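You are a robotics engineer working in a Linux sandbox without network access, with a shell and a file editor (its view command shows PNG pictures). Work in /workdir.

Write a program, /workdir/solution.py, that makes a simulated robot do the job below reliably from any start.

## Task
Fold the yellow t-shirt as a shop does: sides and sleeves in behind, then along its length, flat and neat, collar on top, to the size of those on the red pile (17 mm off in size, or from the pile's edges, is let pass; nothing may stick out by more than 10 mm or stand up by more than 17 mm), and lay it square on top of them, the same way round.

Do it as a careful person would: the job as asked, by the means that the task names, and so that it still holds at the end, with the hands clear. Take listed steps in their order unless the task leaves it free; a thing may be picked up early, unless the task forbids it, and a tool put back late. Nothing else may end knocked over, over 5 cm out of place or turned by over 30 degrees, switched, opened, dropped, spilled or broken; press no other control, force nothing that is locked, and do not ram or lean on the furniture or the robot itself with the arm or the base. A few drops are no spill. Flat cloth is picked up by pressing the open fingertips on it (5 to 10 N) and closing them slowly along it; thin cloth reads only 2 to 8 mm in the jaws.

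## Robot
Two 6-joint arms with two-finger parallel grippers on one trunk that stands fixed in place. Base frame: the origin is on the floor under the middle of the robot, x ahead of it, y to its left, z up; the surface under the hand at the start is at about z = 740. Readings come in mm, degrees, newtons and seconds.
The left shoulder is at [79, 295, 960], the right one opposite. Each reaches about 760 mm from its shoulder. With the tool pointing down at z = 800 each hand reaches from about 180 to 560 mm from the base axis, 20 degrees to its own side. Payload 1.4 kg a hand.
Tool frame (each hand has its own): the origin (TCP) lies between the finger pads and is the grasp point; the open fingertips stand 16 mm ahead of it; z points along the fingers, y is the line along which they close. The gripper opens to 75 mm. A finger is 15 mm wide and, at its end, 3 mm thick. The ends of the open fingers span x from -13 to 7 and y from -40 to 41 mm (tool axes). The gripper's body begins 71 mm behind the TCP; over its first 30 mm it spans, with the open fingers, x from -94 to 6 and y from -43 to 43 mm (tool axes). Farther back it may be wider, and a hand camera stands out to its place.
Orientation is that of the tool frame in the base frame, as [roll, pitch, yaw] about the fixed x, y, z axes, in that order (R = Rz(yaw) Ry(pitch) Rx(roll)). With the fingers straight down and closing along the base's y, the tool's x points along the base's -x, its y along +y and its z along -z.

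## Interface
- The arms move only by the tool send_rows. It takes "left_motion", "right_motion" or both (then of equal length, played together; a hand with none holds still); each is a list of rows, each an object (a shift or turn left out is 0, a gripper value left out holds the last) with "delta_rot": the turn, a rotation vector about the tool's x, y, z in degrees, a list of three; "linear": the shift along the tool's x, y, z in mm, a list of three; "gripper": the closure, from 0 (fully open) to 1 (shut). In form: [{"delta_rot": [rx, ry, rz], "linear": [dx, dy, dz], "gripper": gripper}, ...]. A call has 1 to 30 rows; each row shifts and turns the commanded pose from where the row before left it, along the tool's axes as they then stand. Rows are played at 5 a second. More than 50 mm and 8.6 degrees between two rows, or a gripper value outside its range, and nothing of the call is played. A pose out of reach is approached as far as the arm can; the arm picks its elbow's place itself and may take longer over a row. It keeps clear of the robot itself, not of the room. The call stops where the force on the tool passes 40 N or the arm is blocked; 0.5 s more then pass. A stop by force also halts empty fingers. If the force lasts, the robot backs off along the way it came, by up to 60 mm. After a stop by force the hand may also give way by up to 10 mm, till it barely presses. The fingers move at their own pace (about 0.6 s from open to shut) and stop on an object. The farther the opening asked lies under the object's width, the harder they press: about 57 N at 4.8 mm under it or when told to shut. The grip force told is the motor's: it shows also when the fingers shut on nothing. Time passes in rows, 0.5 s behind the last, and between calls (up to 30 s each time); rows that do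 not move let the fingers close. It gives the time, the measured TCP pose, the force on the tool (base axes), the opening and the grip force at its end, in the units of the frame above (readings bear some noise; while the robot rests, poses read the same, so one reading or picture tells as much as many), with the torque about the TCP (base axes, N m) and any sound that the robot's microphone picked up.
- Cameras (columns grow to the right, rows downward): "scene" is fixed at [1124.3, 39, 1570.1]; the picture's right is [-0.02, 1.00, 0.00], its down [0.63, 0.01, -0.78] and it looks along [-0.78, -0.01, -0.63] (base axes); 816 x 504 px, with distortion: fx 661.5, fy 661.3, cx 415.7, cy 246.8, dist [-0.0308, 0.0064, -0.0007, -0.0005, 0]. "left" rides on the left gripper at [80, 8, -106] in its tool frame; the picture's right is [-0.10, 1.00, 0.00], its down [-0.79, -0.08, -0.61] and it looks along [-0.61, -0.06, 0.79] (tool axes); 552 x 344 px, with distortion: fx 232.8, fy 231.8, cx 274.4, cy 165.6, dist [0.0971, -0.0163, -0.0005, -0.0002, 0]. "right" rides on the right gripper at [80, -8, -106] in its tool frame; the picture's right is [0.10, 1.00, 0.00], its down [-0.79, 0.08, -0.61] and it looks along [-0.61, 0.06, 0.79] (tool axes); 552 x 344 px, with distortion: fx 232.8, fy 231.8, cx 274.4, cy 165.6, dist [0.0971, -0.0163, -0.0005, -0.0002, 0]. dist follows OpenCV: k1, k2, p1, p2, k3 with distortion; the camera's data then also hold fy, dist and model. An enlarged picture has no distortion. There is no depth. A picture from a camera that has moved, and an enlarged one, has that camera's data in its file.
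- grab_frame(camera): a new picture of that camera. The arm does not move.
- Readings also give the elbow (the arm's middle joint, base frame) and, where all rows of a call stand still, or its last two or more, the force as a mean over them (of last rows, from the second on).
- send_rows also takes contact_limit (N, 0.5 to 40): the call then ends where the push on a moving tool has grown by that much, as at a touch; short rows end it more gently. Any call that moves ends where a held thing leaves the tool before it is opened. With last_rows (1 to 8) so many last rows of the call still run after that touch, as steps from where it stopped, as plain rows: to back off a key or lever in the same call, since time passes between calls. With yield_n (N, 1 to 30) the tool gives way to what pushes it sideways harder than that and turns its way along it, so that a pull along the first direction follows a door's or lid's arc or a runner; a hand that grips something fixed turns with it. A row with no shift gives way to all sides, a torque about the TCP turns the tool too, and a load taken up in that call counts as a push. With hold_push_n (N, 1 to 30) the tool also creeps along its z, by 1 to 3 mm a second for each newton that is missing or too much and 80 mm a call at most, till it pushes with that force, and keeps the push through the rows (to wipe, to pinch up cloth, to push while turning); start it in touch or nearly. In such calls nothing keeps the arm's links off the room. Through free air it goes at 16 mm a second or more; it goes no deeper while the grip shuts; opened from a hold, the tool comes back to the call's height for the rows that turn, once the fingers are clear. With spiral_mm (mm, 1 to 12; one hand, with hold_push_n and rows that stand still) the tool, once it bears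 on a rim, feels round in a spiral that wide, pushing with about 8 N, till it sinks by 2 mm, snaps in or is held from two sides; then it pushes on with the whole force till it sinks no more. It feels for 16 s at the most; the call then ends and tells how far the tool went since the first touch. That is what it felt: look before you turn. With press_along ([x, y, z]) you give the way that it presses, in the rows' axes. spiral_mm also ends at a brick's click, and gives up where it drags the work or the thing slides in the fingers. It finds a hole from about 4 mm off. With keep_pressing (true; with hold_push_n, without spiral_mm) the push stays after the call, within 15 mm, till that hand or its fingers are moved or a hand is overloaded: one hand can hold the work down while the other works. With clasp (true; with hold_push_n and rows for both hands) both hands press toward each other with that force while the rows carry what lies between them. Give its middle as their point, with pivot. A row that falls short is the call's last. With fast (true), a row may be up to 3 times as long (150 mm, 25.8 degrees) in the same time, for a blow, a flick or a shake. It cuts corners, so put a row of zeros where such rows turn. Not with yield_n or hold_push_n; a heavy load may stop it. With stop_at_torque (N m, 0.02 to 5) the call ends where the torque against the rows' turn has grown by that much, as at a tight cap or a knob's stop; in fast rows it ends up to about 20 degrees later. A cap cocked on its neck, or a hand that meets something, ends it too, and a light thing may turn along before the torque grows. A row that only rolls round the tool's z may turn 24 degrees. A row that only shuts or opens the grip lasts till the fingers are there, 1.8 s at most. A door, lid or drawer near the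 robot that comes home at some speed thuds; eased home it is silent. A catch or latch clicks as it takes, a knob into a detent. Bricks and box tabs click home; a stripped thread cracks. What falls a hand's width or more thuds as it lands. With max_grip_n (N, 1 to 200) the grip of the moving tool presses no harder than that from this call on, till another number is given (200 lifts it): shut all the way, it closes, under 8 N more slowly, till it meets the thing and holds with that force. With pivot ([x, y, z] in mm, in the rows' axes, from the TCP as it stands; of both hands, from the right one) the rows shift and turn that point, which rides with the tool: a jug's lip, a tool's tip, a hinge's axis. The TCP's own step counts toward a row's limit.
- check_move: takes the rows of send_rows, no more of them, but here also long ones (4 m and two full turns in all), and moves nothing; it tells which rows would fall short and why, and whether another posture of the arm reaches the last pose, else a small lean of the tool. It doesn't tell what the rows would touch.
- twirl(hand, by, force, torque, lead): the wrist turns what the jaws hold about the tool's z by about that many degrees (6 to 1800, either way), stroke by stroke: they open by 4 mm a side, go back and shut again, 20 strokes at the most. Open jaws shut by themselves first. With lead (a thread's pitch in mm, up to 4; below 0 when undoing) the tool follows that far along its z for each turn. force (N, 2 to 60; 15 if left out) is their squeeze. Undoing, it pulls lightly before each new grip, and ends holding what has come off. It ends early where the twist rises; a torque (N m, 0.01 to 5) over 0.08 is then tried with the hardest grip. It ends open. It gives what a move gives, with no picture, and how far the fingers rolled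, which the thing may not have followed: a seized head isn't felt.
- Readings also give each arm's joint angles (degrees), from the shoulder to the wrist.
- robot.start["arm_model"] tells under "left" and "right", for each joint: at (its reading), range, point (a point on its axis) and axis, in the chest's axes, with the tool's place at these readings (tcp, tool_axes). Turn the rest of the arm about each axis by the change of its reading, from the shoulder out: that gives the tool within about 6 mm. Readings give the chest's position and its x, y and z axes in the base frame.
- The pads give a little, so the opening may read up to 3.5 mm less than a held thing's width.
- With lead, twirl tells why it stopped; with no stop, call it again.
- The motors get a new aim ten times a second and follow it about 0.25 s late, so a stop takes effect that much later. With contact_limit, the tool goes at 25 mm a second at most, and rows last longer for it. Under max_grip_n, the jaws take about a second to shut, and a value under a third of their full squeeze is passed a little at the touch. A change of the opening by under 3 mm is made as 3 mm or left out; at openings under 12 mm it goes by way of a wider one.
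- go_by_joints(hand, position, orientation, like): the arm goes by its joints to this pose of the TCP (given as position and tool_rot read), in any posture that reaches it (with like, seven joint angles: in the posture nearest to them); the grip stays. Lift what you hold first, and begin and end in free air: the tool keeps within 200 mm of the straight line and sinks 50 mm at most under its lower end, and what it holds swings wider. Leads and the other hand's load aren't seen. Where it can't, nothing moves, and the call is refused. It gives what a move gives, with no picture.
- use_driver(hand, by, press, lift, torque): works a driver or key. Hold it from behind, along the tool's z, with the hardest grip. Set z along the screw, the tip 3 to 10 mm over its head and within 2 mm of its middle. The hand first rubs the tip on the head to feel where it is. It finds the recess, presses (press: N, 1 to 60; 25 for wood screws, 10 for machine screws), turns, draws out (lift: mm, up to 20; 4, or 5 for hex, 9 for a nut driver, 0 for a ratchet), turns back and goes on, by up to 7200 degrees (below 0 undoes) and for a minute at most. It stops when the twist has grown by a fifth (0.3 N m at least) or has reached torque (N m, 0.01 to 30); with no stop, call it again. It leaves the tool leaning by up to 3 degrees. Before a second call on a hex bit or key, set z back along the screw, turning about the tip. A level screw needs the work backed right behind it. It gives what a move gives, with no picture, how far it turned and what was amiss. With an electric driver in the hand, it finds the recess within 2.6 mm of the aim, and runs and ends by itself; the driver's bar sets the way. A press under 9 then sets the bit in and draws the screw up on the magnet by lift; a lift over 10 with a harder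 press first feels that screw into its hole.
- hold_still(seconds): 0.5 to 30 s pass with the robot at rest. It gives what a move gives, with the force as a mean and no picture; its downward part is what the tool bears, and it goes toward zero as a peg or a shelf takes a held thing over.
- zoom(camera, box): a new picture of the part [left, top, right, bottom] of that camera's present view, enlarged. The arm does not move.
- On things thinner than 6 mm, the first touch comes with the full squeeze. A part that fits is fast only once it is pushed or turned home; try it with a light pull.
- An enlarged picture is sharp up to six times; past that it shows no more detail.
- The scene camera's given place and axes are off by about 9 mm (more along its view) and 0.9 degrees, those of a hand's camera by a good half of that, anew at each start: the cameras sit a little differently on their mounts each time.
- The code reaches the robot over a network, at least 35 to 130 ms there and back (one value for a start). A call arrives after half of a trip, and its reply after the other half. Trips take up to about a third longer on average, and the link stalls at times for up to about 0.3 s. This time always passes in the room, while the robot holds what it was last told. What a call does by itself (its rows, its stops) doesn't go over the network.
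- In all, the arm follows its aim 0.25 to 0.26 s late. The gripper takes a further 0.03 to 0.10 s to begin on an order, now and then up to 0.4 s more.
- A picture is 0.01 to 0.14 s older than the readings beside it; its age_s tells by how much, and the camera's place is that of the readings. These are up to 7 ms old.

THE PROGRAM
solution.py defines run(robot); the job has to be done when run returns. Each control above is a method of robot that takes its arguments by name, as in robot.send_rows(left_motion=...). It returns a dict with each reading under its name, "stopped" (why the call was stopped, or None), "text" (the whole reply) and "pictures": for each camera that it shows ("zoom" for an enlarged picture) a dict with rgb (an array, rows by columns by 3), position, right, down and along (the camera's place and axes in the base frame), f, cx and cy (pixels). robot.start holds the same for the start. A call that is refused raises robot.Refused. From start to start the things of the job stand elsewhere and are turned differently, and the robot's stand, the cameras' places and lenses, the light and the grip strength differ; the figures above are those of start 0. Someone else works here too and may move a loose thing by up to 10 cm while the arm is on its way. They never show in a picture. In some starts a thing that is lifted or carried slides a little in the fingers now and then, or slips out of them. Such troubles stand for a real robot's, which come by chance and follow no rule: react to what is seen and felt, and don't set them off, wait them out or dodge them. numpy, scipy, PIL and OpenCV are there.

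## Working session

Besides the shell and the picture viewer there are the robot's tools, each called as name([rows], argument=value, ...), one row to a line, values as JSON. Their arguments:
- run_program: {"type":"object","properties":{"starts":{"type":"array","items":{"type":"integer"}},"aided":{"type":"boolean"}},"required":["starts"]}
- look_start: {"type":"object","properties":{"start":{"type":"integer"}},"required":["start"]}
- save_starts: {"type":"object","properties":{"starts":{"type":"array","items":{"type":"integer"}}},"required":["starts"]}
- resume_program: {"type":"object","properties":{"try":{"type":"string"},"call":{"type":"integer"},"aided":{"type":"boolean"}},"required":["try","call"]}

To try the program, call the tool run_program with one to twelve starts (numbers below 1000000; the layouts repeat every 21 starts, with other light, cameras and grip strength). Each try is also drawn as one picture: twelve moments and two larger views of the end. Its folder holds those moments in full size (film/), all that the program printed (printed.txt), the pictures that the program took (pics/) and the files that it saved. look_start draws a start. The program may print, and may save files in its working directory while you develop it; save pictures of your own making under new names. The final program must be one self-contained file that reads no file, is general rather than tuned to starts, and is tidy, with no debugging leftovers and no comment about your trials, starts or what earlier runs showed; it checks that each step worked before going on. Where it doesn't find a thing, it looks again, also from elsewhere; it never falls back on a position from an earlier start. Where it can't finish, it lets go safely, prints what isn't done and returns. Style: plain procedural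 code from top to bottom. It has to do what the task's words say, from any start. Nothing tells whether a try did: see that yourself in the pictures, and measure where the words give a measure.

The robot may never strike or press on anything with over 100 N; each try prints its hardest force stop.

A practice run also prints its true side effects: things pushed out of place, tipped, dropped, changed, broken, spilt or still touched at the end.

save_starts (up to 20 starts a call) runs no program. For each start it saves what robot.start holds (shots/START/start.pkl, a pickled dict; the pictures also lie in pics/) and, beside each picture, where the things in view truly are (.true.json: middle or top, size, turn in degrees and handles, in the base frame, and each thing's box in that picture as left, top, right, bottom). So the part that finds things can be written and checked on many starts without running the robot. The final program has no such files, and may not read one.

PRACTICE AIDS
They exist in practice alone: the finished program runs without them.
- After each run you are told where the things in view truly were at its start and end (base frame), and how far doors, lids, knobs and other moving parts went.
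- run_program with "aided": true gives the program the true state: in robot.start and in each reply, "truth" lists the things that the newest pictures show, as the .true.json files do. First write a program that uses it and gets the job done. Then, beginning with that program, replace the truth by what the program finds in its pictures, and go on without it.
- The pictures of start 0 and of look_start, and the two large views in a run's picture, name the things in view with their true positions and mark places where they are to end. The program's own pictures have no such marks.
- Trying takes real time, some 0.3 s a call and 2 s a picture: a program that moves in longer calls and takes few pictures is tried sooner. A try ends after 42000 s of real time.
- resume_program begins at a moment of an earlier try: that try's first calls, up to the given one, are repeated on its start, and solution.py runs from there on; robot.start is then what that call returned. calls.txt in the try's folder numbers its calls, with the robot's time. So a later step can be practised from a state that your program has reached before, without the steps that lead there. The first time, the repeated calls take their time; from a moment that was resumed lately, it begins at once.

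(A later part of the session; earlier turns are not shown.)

View /workdir/view/a1.png

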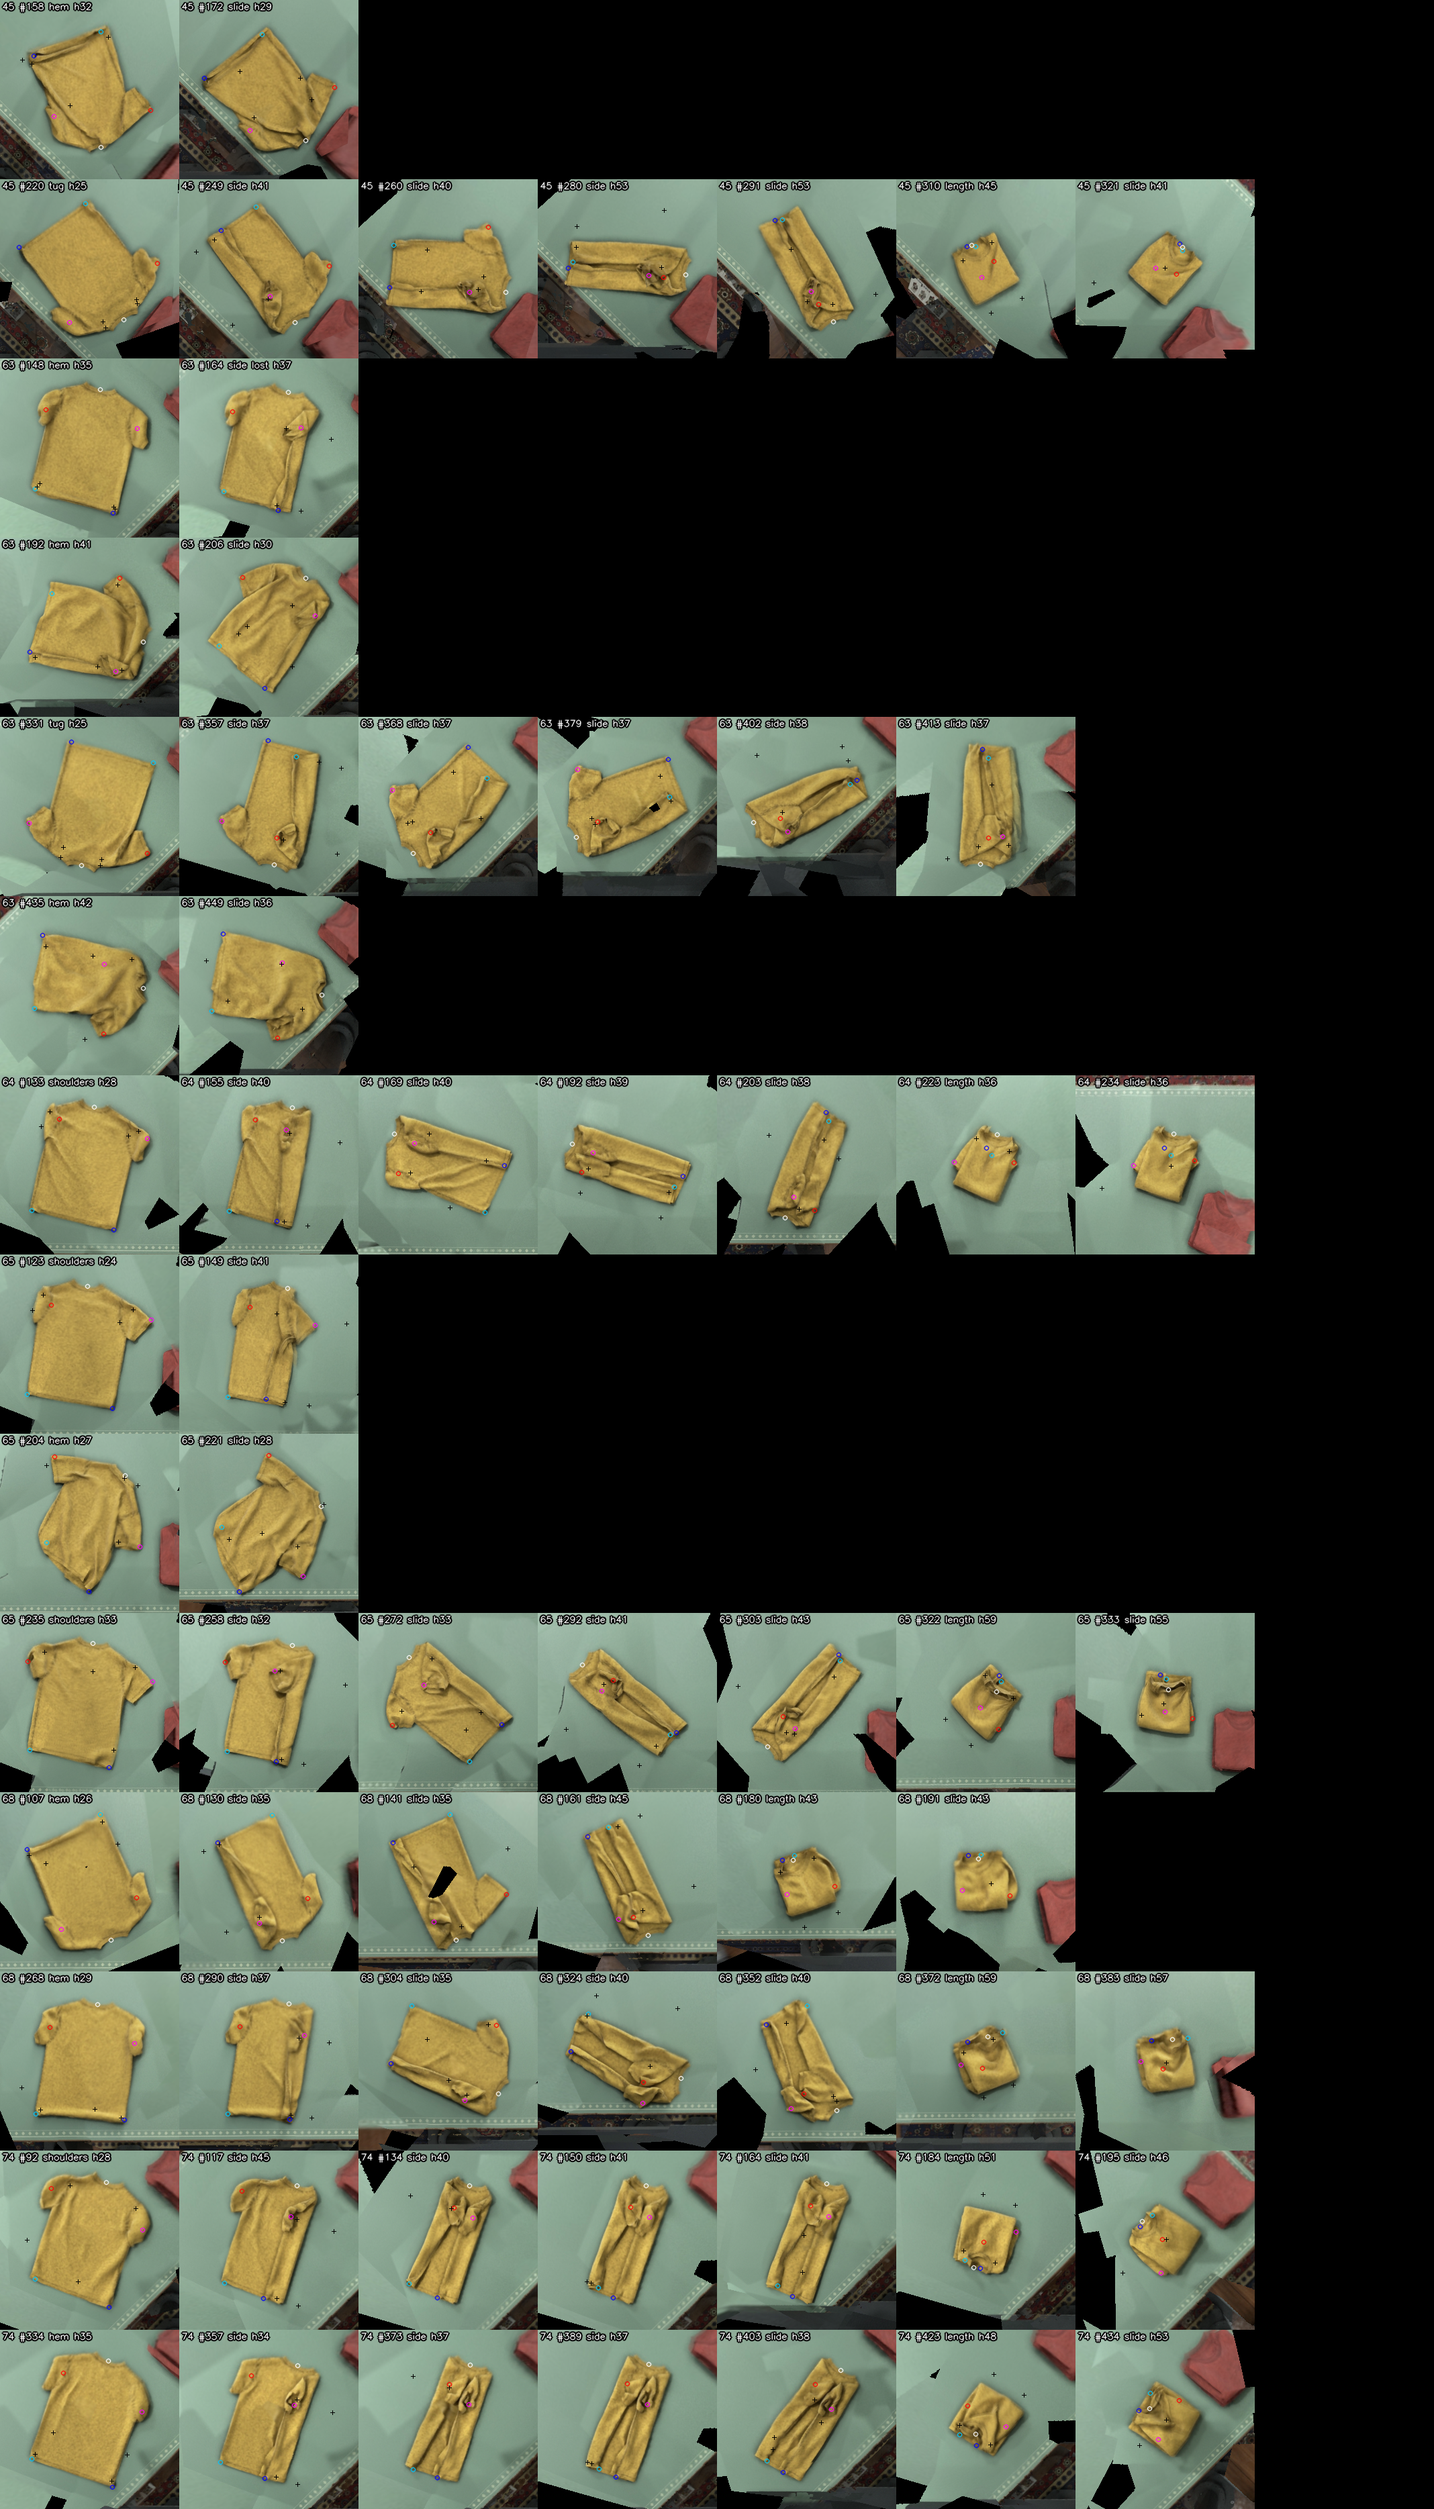

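View /workdir/view/a2.png

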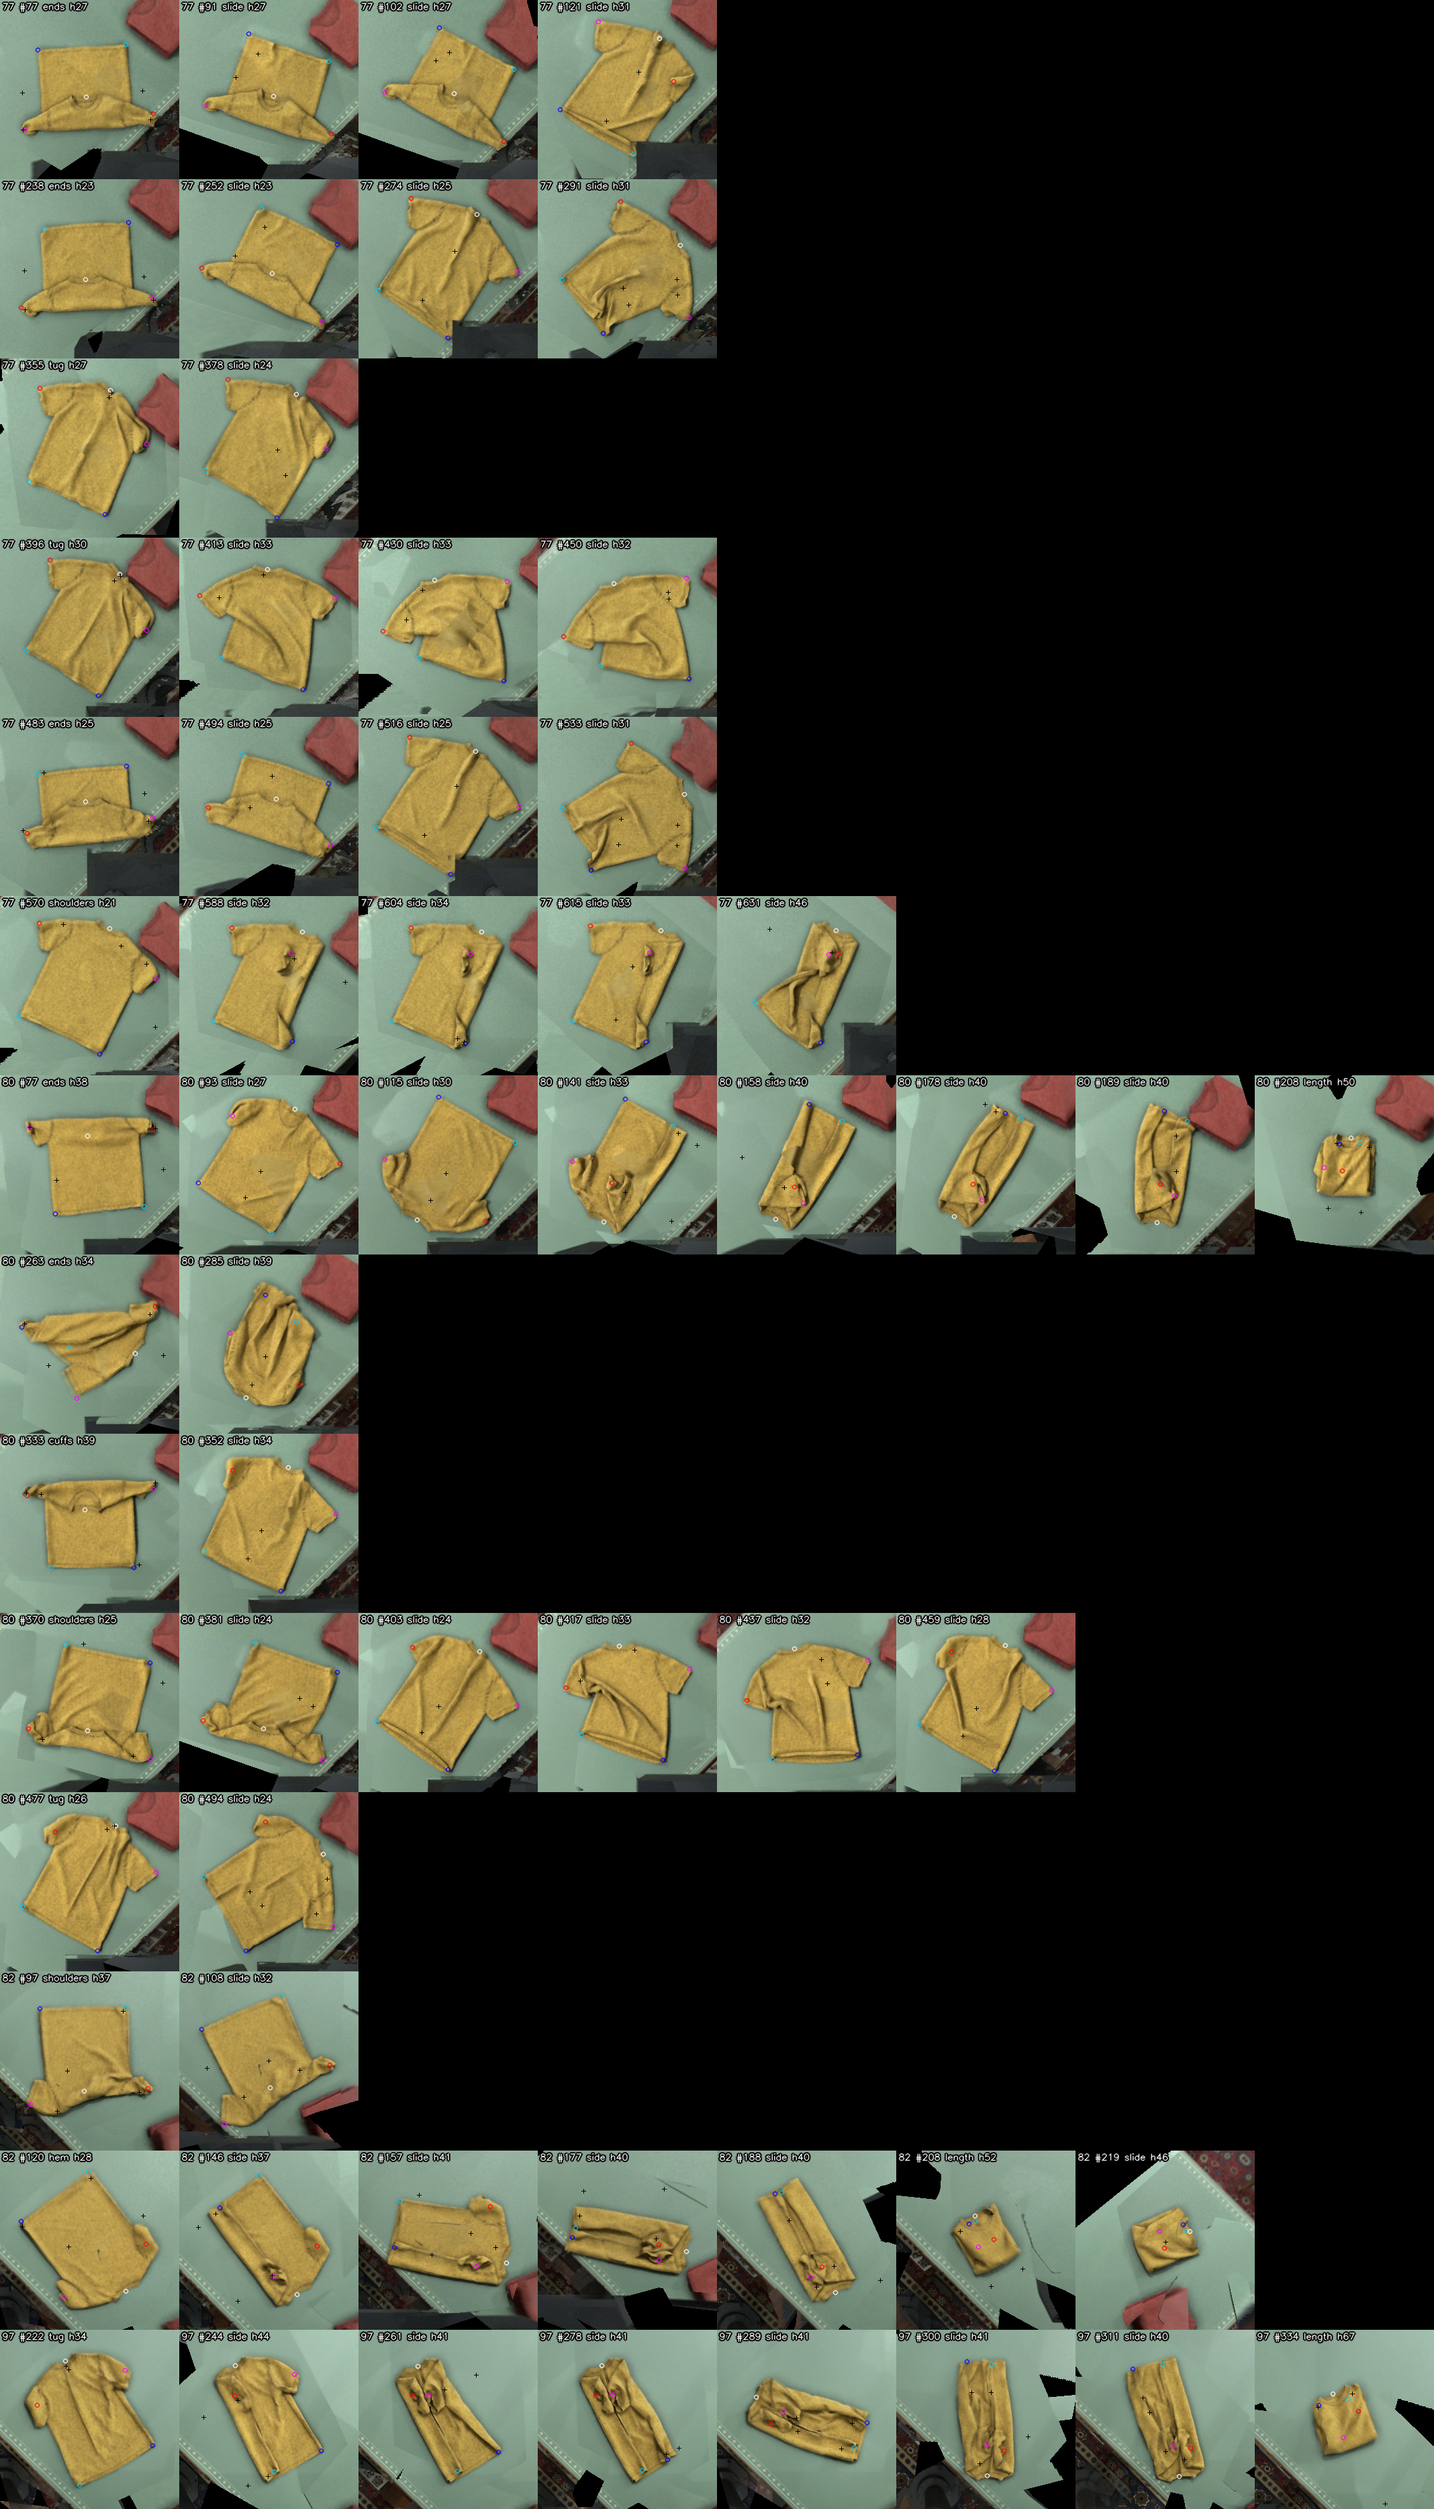

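```bash
cd /workdir/dev; for r in 029 030 031; do echo == $r; python3 widths.py $r; done; cat show8.py; cat widths.py
```

```text
== 029
21 P224x186 si:432x175+8 sl:421x178+11 P225x191 le:218x186+24 sl1:220x189+25 to1:219x196+11 nu1:224x196+12 nu1:222x204+14 h36.0/37.0 pat:222x204+10 h34.0/33.0 pat:223x204+10 h30.0/34.0 SPOI
     SPOI
     si:435x180+9 sl:427x172+6 le:247x192+10 SPOI
    
22 P229x186 si:435x182+3 P228x185 le:221x191+2 sl1:218x189+3 to1:218x190+10 nu1:218x190+8 nu1:219x191+9 nu1:219x191+6 h38.0/40.0 pat:219x192+5 nu1:218x192+7 h48.0/41.0 pat:218x190+7 h34.0/36.0 SPOI
    
26 P223x188 SPOI
     SPOI
    
29 P224x185 SPOI
     si:433x182+6 sl:430x176+8 P222x186 le:217x188+3 to1:217x192+5 nu1:218x192+5 nu1:216x194+7 h34.0/36.0 pat:216x194+7 h32.0/35.0 SPOI
    
32 P224x188 si:421x187+13 sl:422x186+8 P225x190 le:227x188+3 sl1:229x187+4 to1:227x198+11 nu1:229x194+6 nu1:224x195+5 h70.0/44.0 pat:226x194+6 h70.0/44.0 pat:228x194+5 h70.0/44.0 SPOI
     si:434x193+5 sl:428x193+4 sl:426x179+9 P220x189 le:214x184+5 sl1:230x190+6 to1:229x207+15 nu1:229x216+4 h32.0/34.0 SPOI
    
34 P255x187 SPOI
     SPOI
    
36 P225x185 si:429x178+11 sl:430x178+9 le:431x178+9 P225x182 le:215x196+31 to1:223x217+26 SPOI
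    
38 P228x185
39 P226x189 si:430x178+11 P225x192 le:204x182+4 to1:239x194+9 nu1:236x196+10 nu1:236x193+7 nu1:236x197+7 h54.0/40.0 pat:237x197+7 h68.0/40.0 pat:237x199+6 h54.0/39.0 SPOI
    
40 P230x191 SPOI
     si:430x183+7 sl:424x178+17 le:428x182+17 P236x190 le:207x188+7 sl1:229x190+6 to1:246x226+25 SPOI
    
41 P222x191 si:429x184+10 sl:427x172+14 P221x190 le:213x181+4 sl1:212x184+5 to1:232x223+10 SPOI
    
51 P224x186 si:432x185+6 P223x188 le:208x193+5 to1:223x197+8 nu1:221x197+11 nu1:221x200+23 nu1:220x202+6 h38.0/39.0 pat:219x201+6 h34.0/34.0 pat:221x204+21 h32.0/33.0 SPOI
    
== 030
23 P226x183 si:428x176+8 sl:425x179+7 le:430x180+9 P224x184 le:225x185+4 to1:223x189+9 nu1:225x192+5 h40.0/43.0 pat:224x193+5 h32.0/38.0 DONE
    
24 P225x183 si:430x176+5 sl:430x177+4 P227x181 le:233x186+19 sl1:232x182+21 to1:229x186+13 nu1:228x181+18 nu1:230x189+8 nu1:234x190+8 h42.0/43.0 pat:235x189+10 h36.0/33.0 pat:237x189+9 h30.0/33.0 DONE
    
25 P225x187 SPOI
     si:430x180+3 sl:432x182+4 le:432x183+4 P224x185 le:217x182+5 sl1:211x181+7 to1:210x179+6 to1:210x183+6 h42.0/51.0 pat:213x188+4 nu1:213x186+12 nu1:217x188+17 h42.0/44.0 pat:213x188+13 h32.0/44.0 SPOI
     si:435x172+7 sl:436x173+5 P220x187 le:229x177+2 sl1:227x179+2 to1:221x186+5 nu1:214x191+11 nu1:211x199+15 nu1:212x198+15 h40.0/42.0 pat:216x201+14 nu1:214x208+14 h44.0/45.0 pat:218x209+13 nu1:224x210+14 h36.0/34.0 SPOI
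    
27 P219x182 si:427x179+4 sl:432x176+6 P221x185 le:229x181+7 to1:223x188+6 nu1:224x186+5 h38.0/42.0 pat:226x188+6 h32.0/33.0 DONE
    
28 P233x185 si:432x176+16 sl:430x173+14 le:431x178+14 P226x185 le:229x185+4 sl1:229x182+6 to1:237x192+16 nu1:240x196+14 nu1:243x193+16 h34.0/40.0 pat:244x192+14 h30.0/34.0 SPOI
     si:427x182+4 sl:430x179+5 le:429x180+9 P224x185 le:230x184+3 sl1:230x182+2 to1:223x189+6 nu1:224x191+8 h36.0/41.0 pat:226x193+8 h30.0/35.0 DONE
    
31 P220x188 si:433x186+9 sl:436x187+3 P221x188 le:219x203+6 to1:218x210+4 nu1:218x210+8 nu1:222x211+12 h28.0/43.0 SPOI
     SPOI
     si:427x184+13 sl:430x186+9 P222x187 le:224x195+2 to1:219x198+3 nu1:223x201+4 h36.0/40.0 pat:222x204+3 nu1:224x206+4 h42.0/34.0 pat:226x207+4 h30.0/34.0 SPOI
    
35 P225x184
42 P224x188 si:426x181+7 sl:420x188+9 P218x192 le:243x193+5 sl1:246x190+7 to1:246x201+4 nu1:238x212+6 nu1:240x210+6 nu1:240x208+6 h38.0/36.0 pat:243x207+7 nu1:242x211+8 h36.0/32.0 pat:238x207+8 h28.0/33.0 SPOI
     si:433x186+12 sl:434x178+13 P225x200 le:206x191+3 sl1:207x191+4 to1:219x205+5 h42.0/41.0 pat:219x204+4 h40.0/37.0 pat:219x206+6 h36.0/35.0 DONE
    
43 P228x185 si:432x187+4 sl:433x182+8 P229x185 le:230x193+2 sl1:230x196+4 to1:223x200+5 nu1:222x197+2 h38.0/36.0 pat:227x199+5 nu1:227x197+5 h32.0/39.0 DONE
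    
47 P222x189 si:432x187+4 sl:428x187+3 P224x193 le:226x184+5 sl1:228x188+5 to1:227x197+4 nu1:224x198+4 nu1:228x195+4 nu1:230x195+4 h60.0/40.0 pat:231x194+4 h32.0/34.0 DONE
    
54 P225x189 si:422x185+7 sl:406x187+11 P224x191 le:232x218+6 sl1:230x216+10 to1:222x245+6 SPOI
     si:430x188+5 sl:435x185+5 P221x191 le:226x196+2 to1:220x197+8 nu1:219x204+3 nu1:217x205+4 h36.0/40.0 pat:213x210+5 h70.0/32.0 pat:219x208+4 h32.0/32.0 SPOI
    
55 P275x178 SPOI
     si:418x168+7 sl:413x176+7 sl:412x177+11 sl:414x177+12 P290x168 le:280x186+11 sl1:280x191+7 to1:249x219+12 SPOI
     SPOI
     si:426x166+4 sl:417x168+8 sl:410x164+11 P281x168 le:276x199+21 SPOI
    
== 031
37 P226x182
44 P226x184 si1:426x172+11 P226x185 le1:211x191+2 sl1:220x194+3 to1:222x196+9 nu1:222x195+7 h40.0/47.0 pat:223x202+4 h34.0/45.0 pat:224x199+7 h34.0/44.0 SPOI
    
46 P226x185 si1:418x191+8 P226x186 le1:211x204+9 sl1:215x200+8 to1:228x212+8 nu1:235x213+6 nu1:234x212+7 nu1:236x214+7 nu1:238x220+13 SPOI
    
48 P224x187 si1:425x178+5 P224x186 le:206x188+12 sl1:211x192+12 to1:223x203+24 nu1:230x214+17 h34.0/36.0 pat:230x216+15 h32.0/36.0 SPOI
     si1:426x180+9 P224x185 le:233x197+4 sl1:235x199+4
49 P232x185 si1:424x181+12 P230x186 le1:213x195+5 sl1:218x195+5 to1:224x206+7 nu1:218x206+8 nu1:219x203+6 h44.0/44.0 pat:228x207+9 h30.0/34.0 SPOI
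    
50 P222x186 si1:425x179+5 P223x186 le1:241x190+17 sl1:239x191+18 to1:239x191+16 to1:228x204+12 nu1:228x202+12 h46.0/49.0 pat:231x206+10 h40.0/39.0 pat:232x205+11 h34.0/38.0 SPOI
    
53 P225x190 si1:433x177+11 sl:418x192+8 sl:425x186+10 sl:416x190+8 P224x189 le:233x195+10 sl1:234x198+9 to1:227x219+7 nu1:228x213+12 h46.0/44.0 pat:228x213+17 h46.0/44.0 pat:227x213+17 nu1:228x212+18 h42.0/42.0 pat:241x213+18 h66.0/42.0 SPOI
    
56 P224x181
57 P222x185 si1:433x172+7 sl:428x178+7 sl:430x178+6 P223x183 le:220x180+2 to1:219x189+4 nu1:223x188+4 h46.0/45.0 pat:223x195+4 h32.0/33.0 DONE
    
59 P228x185 si:435x180+10 P227x184 le1:208x185+11 sl1:208x187+10 to1:213x191+13 nu1:220x198+12 nu1:221x202+10 nu1:217x207+11 h62.0/62.0 pat:224x208+12 nu1:219x207+15 h46.0/54.0
61 P225x186 SPOI
     SPOI
     SPOI
    
76 P220x185 si1:432x181+3 sl:430x180+6 sl:424x173+14 le:214x181+10 SPOI
    
"""show8.py run [starts] [all=1] : the pack after length fold, tow and at each verdict, from above, in the pile's frame"""
from dbg import *
import glob,os
from multiprocessing import Pool
opt=dict(a.split('=') for a in sys.argv[2:] if '=' in a); S=[a for a in sys.argv[2:] if '=' not in a]; N=int(opt.get('cols',8)); res=float(opt.get('res',1.3))
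runs=[f'{sys.argv[1]}_start{s}' for s in S] or sorted((os.path.basename(p) for p in glob.glob(f'/workdir/runs/{sys.argv[1]}_*')),key=lambda r:int(r.split('start')[1]))
def pic(l):
    name,bot,views,k=l; on=k['height']>40; o=k['outline']; c=bot.pile.pose[:2] if on else (o.max(0)+o.min(0))/2
    im=top_view(bot,[v for v in views if v.camera!='scene'],c,380,res,z=(bot.pile.top if on else bot.table_z)+18).copy()
    if on: cv2.polylines(im,[top_px(to_table(bot.pile.pose,corners_of(bot.pile.size)),c,380,res)],True,(255,0,0),1,cv2.LINE_AA)
    for p in k.get('marks',[]): cv2.drawMarker(im,tuple(top_px(np.array(p),c,380,res).tolist()),(0,0,0),cv2.MARKER_CROSS,7)
    n=im.shape[0]; M=cv2.getRotationMatrix2D((n/2,n/2),-float(bot.pile.pose[2]),1); im=cv2.warpAffine(im,M,(n,n)); m=int(40/res)
    return im[m:-m,m:-m]
def one(r):
    L=looks(r); out=[]
    for i,l in enumerate(L):
        on=l[3]['height']>40; last=on and (i+1==len(L) or L[i+1][3]['height']<40); first=on and L[i-1][3]['height']<40
        if (last if 'all' not in opt else on or l[0]=='length') : out.append((pic(l),f"{r.split('start')[1]} #{l[3]['n']} {l[0][:6]}"))
    return out
with Pool(2) as p: R=sum(p.map(one,runs),[])
sheet([a for a,_ in R],'/workdir/view/a.png',N,labels=[b for _,b in R])
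import glob,re,sys
for d in sorted(glob.glob(f'/workdir/runs/{sys.argv[1]}_start*'),key=lambda d:int(d.split('start')[-1])):
    out=[];last=''
    for l in open(d+'/printed.txt'):
        if l.startswith('MOVE'): last=l.split()[1][:2]+('' if 'left' in l and 'right' in l else '1')
        if l.startswith('PAT'): last='pat'
        if l.startswith('PILE'): p=re.findall(r'-?\d+\.\d*',l)[3:5]; out.append(f'P{float(p[0]):.0f}x{float(p[1]):.0f}')
        if l.startswith('FOLDED'): v=[float(x) for x in re.findall(r'-?\d+\.\d*',l)]; out.append(f'{last}:{v[3]:.0f}x{v[4]:.0f}+{v[5]:.0f}')
        if l.startswith('HEIGHTS'): out.append('h'+l.split()[8]+'/'+l.split()[-1])
        if l.startswith(('SPOILT','DONE')): out.append(l[:4]+'\n    ')
    print(d.split('start')[-1],*out)
```

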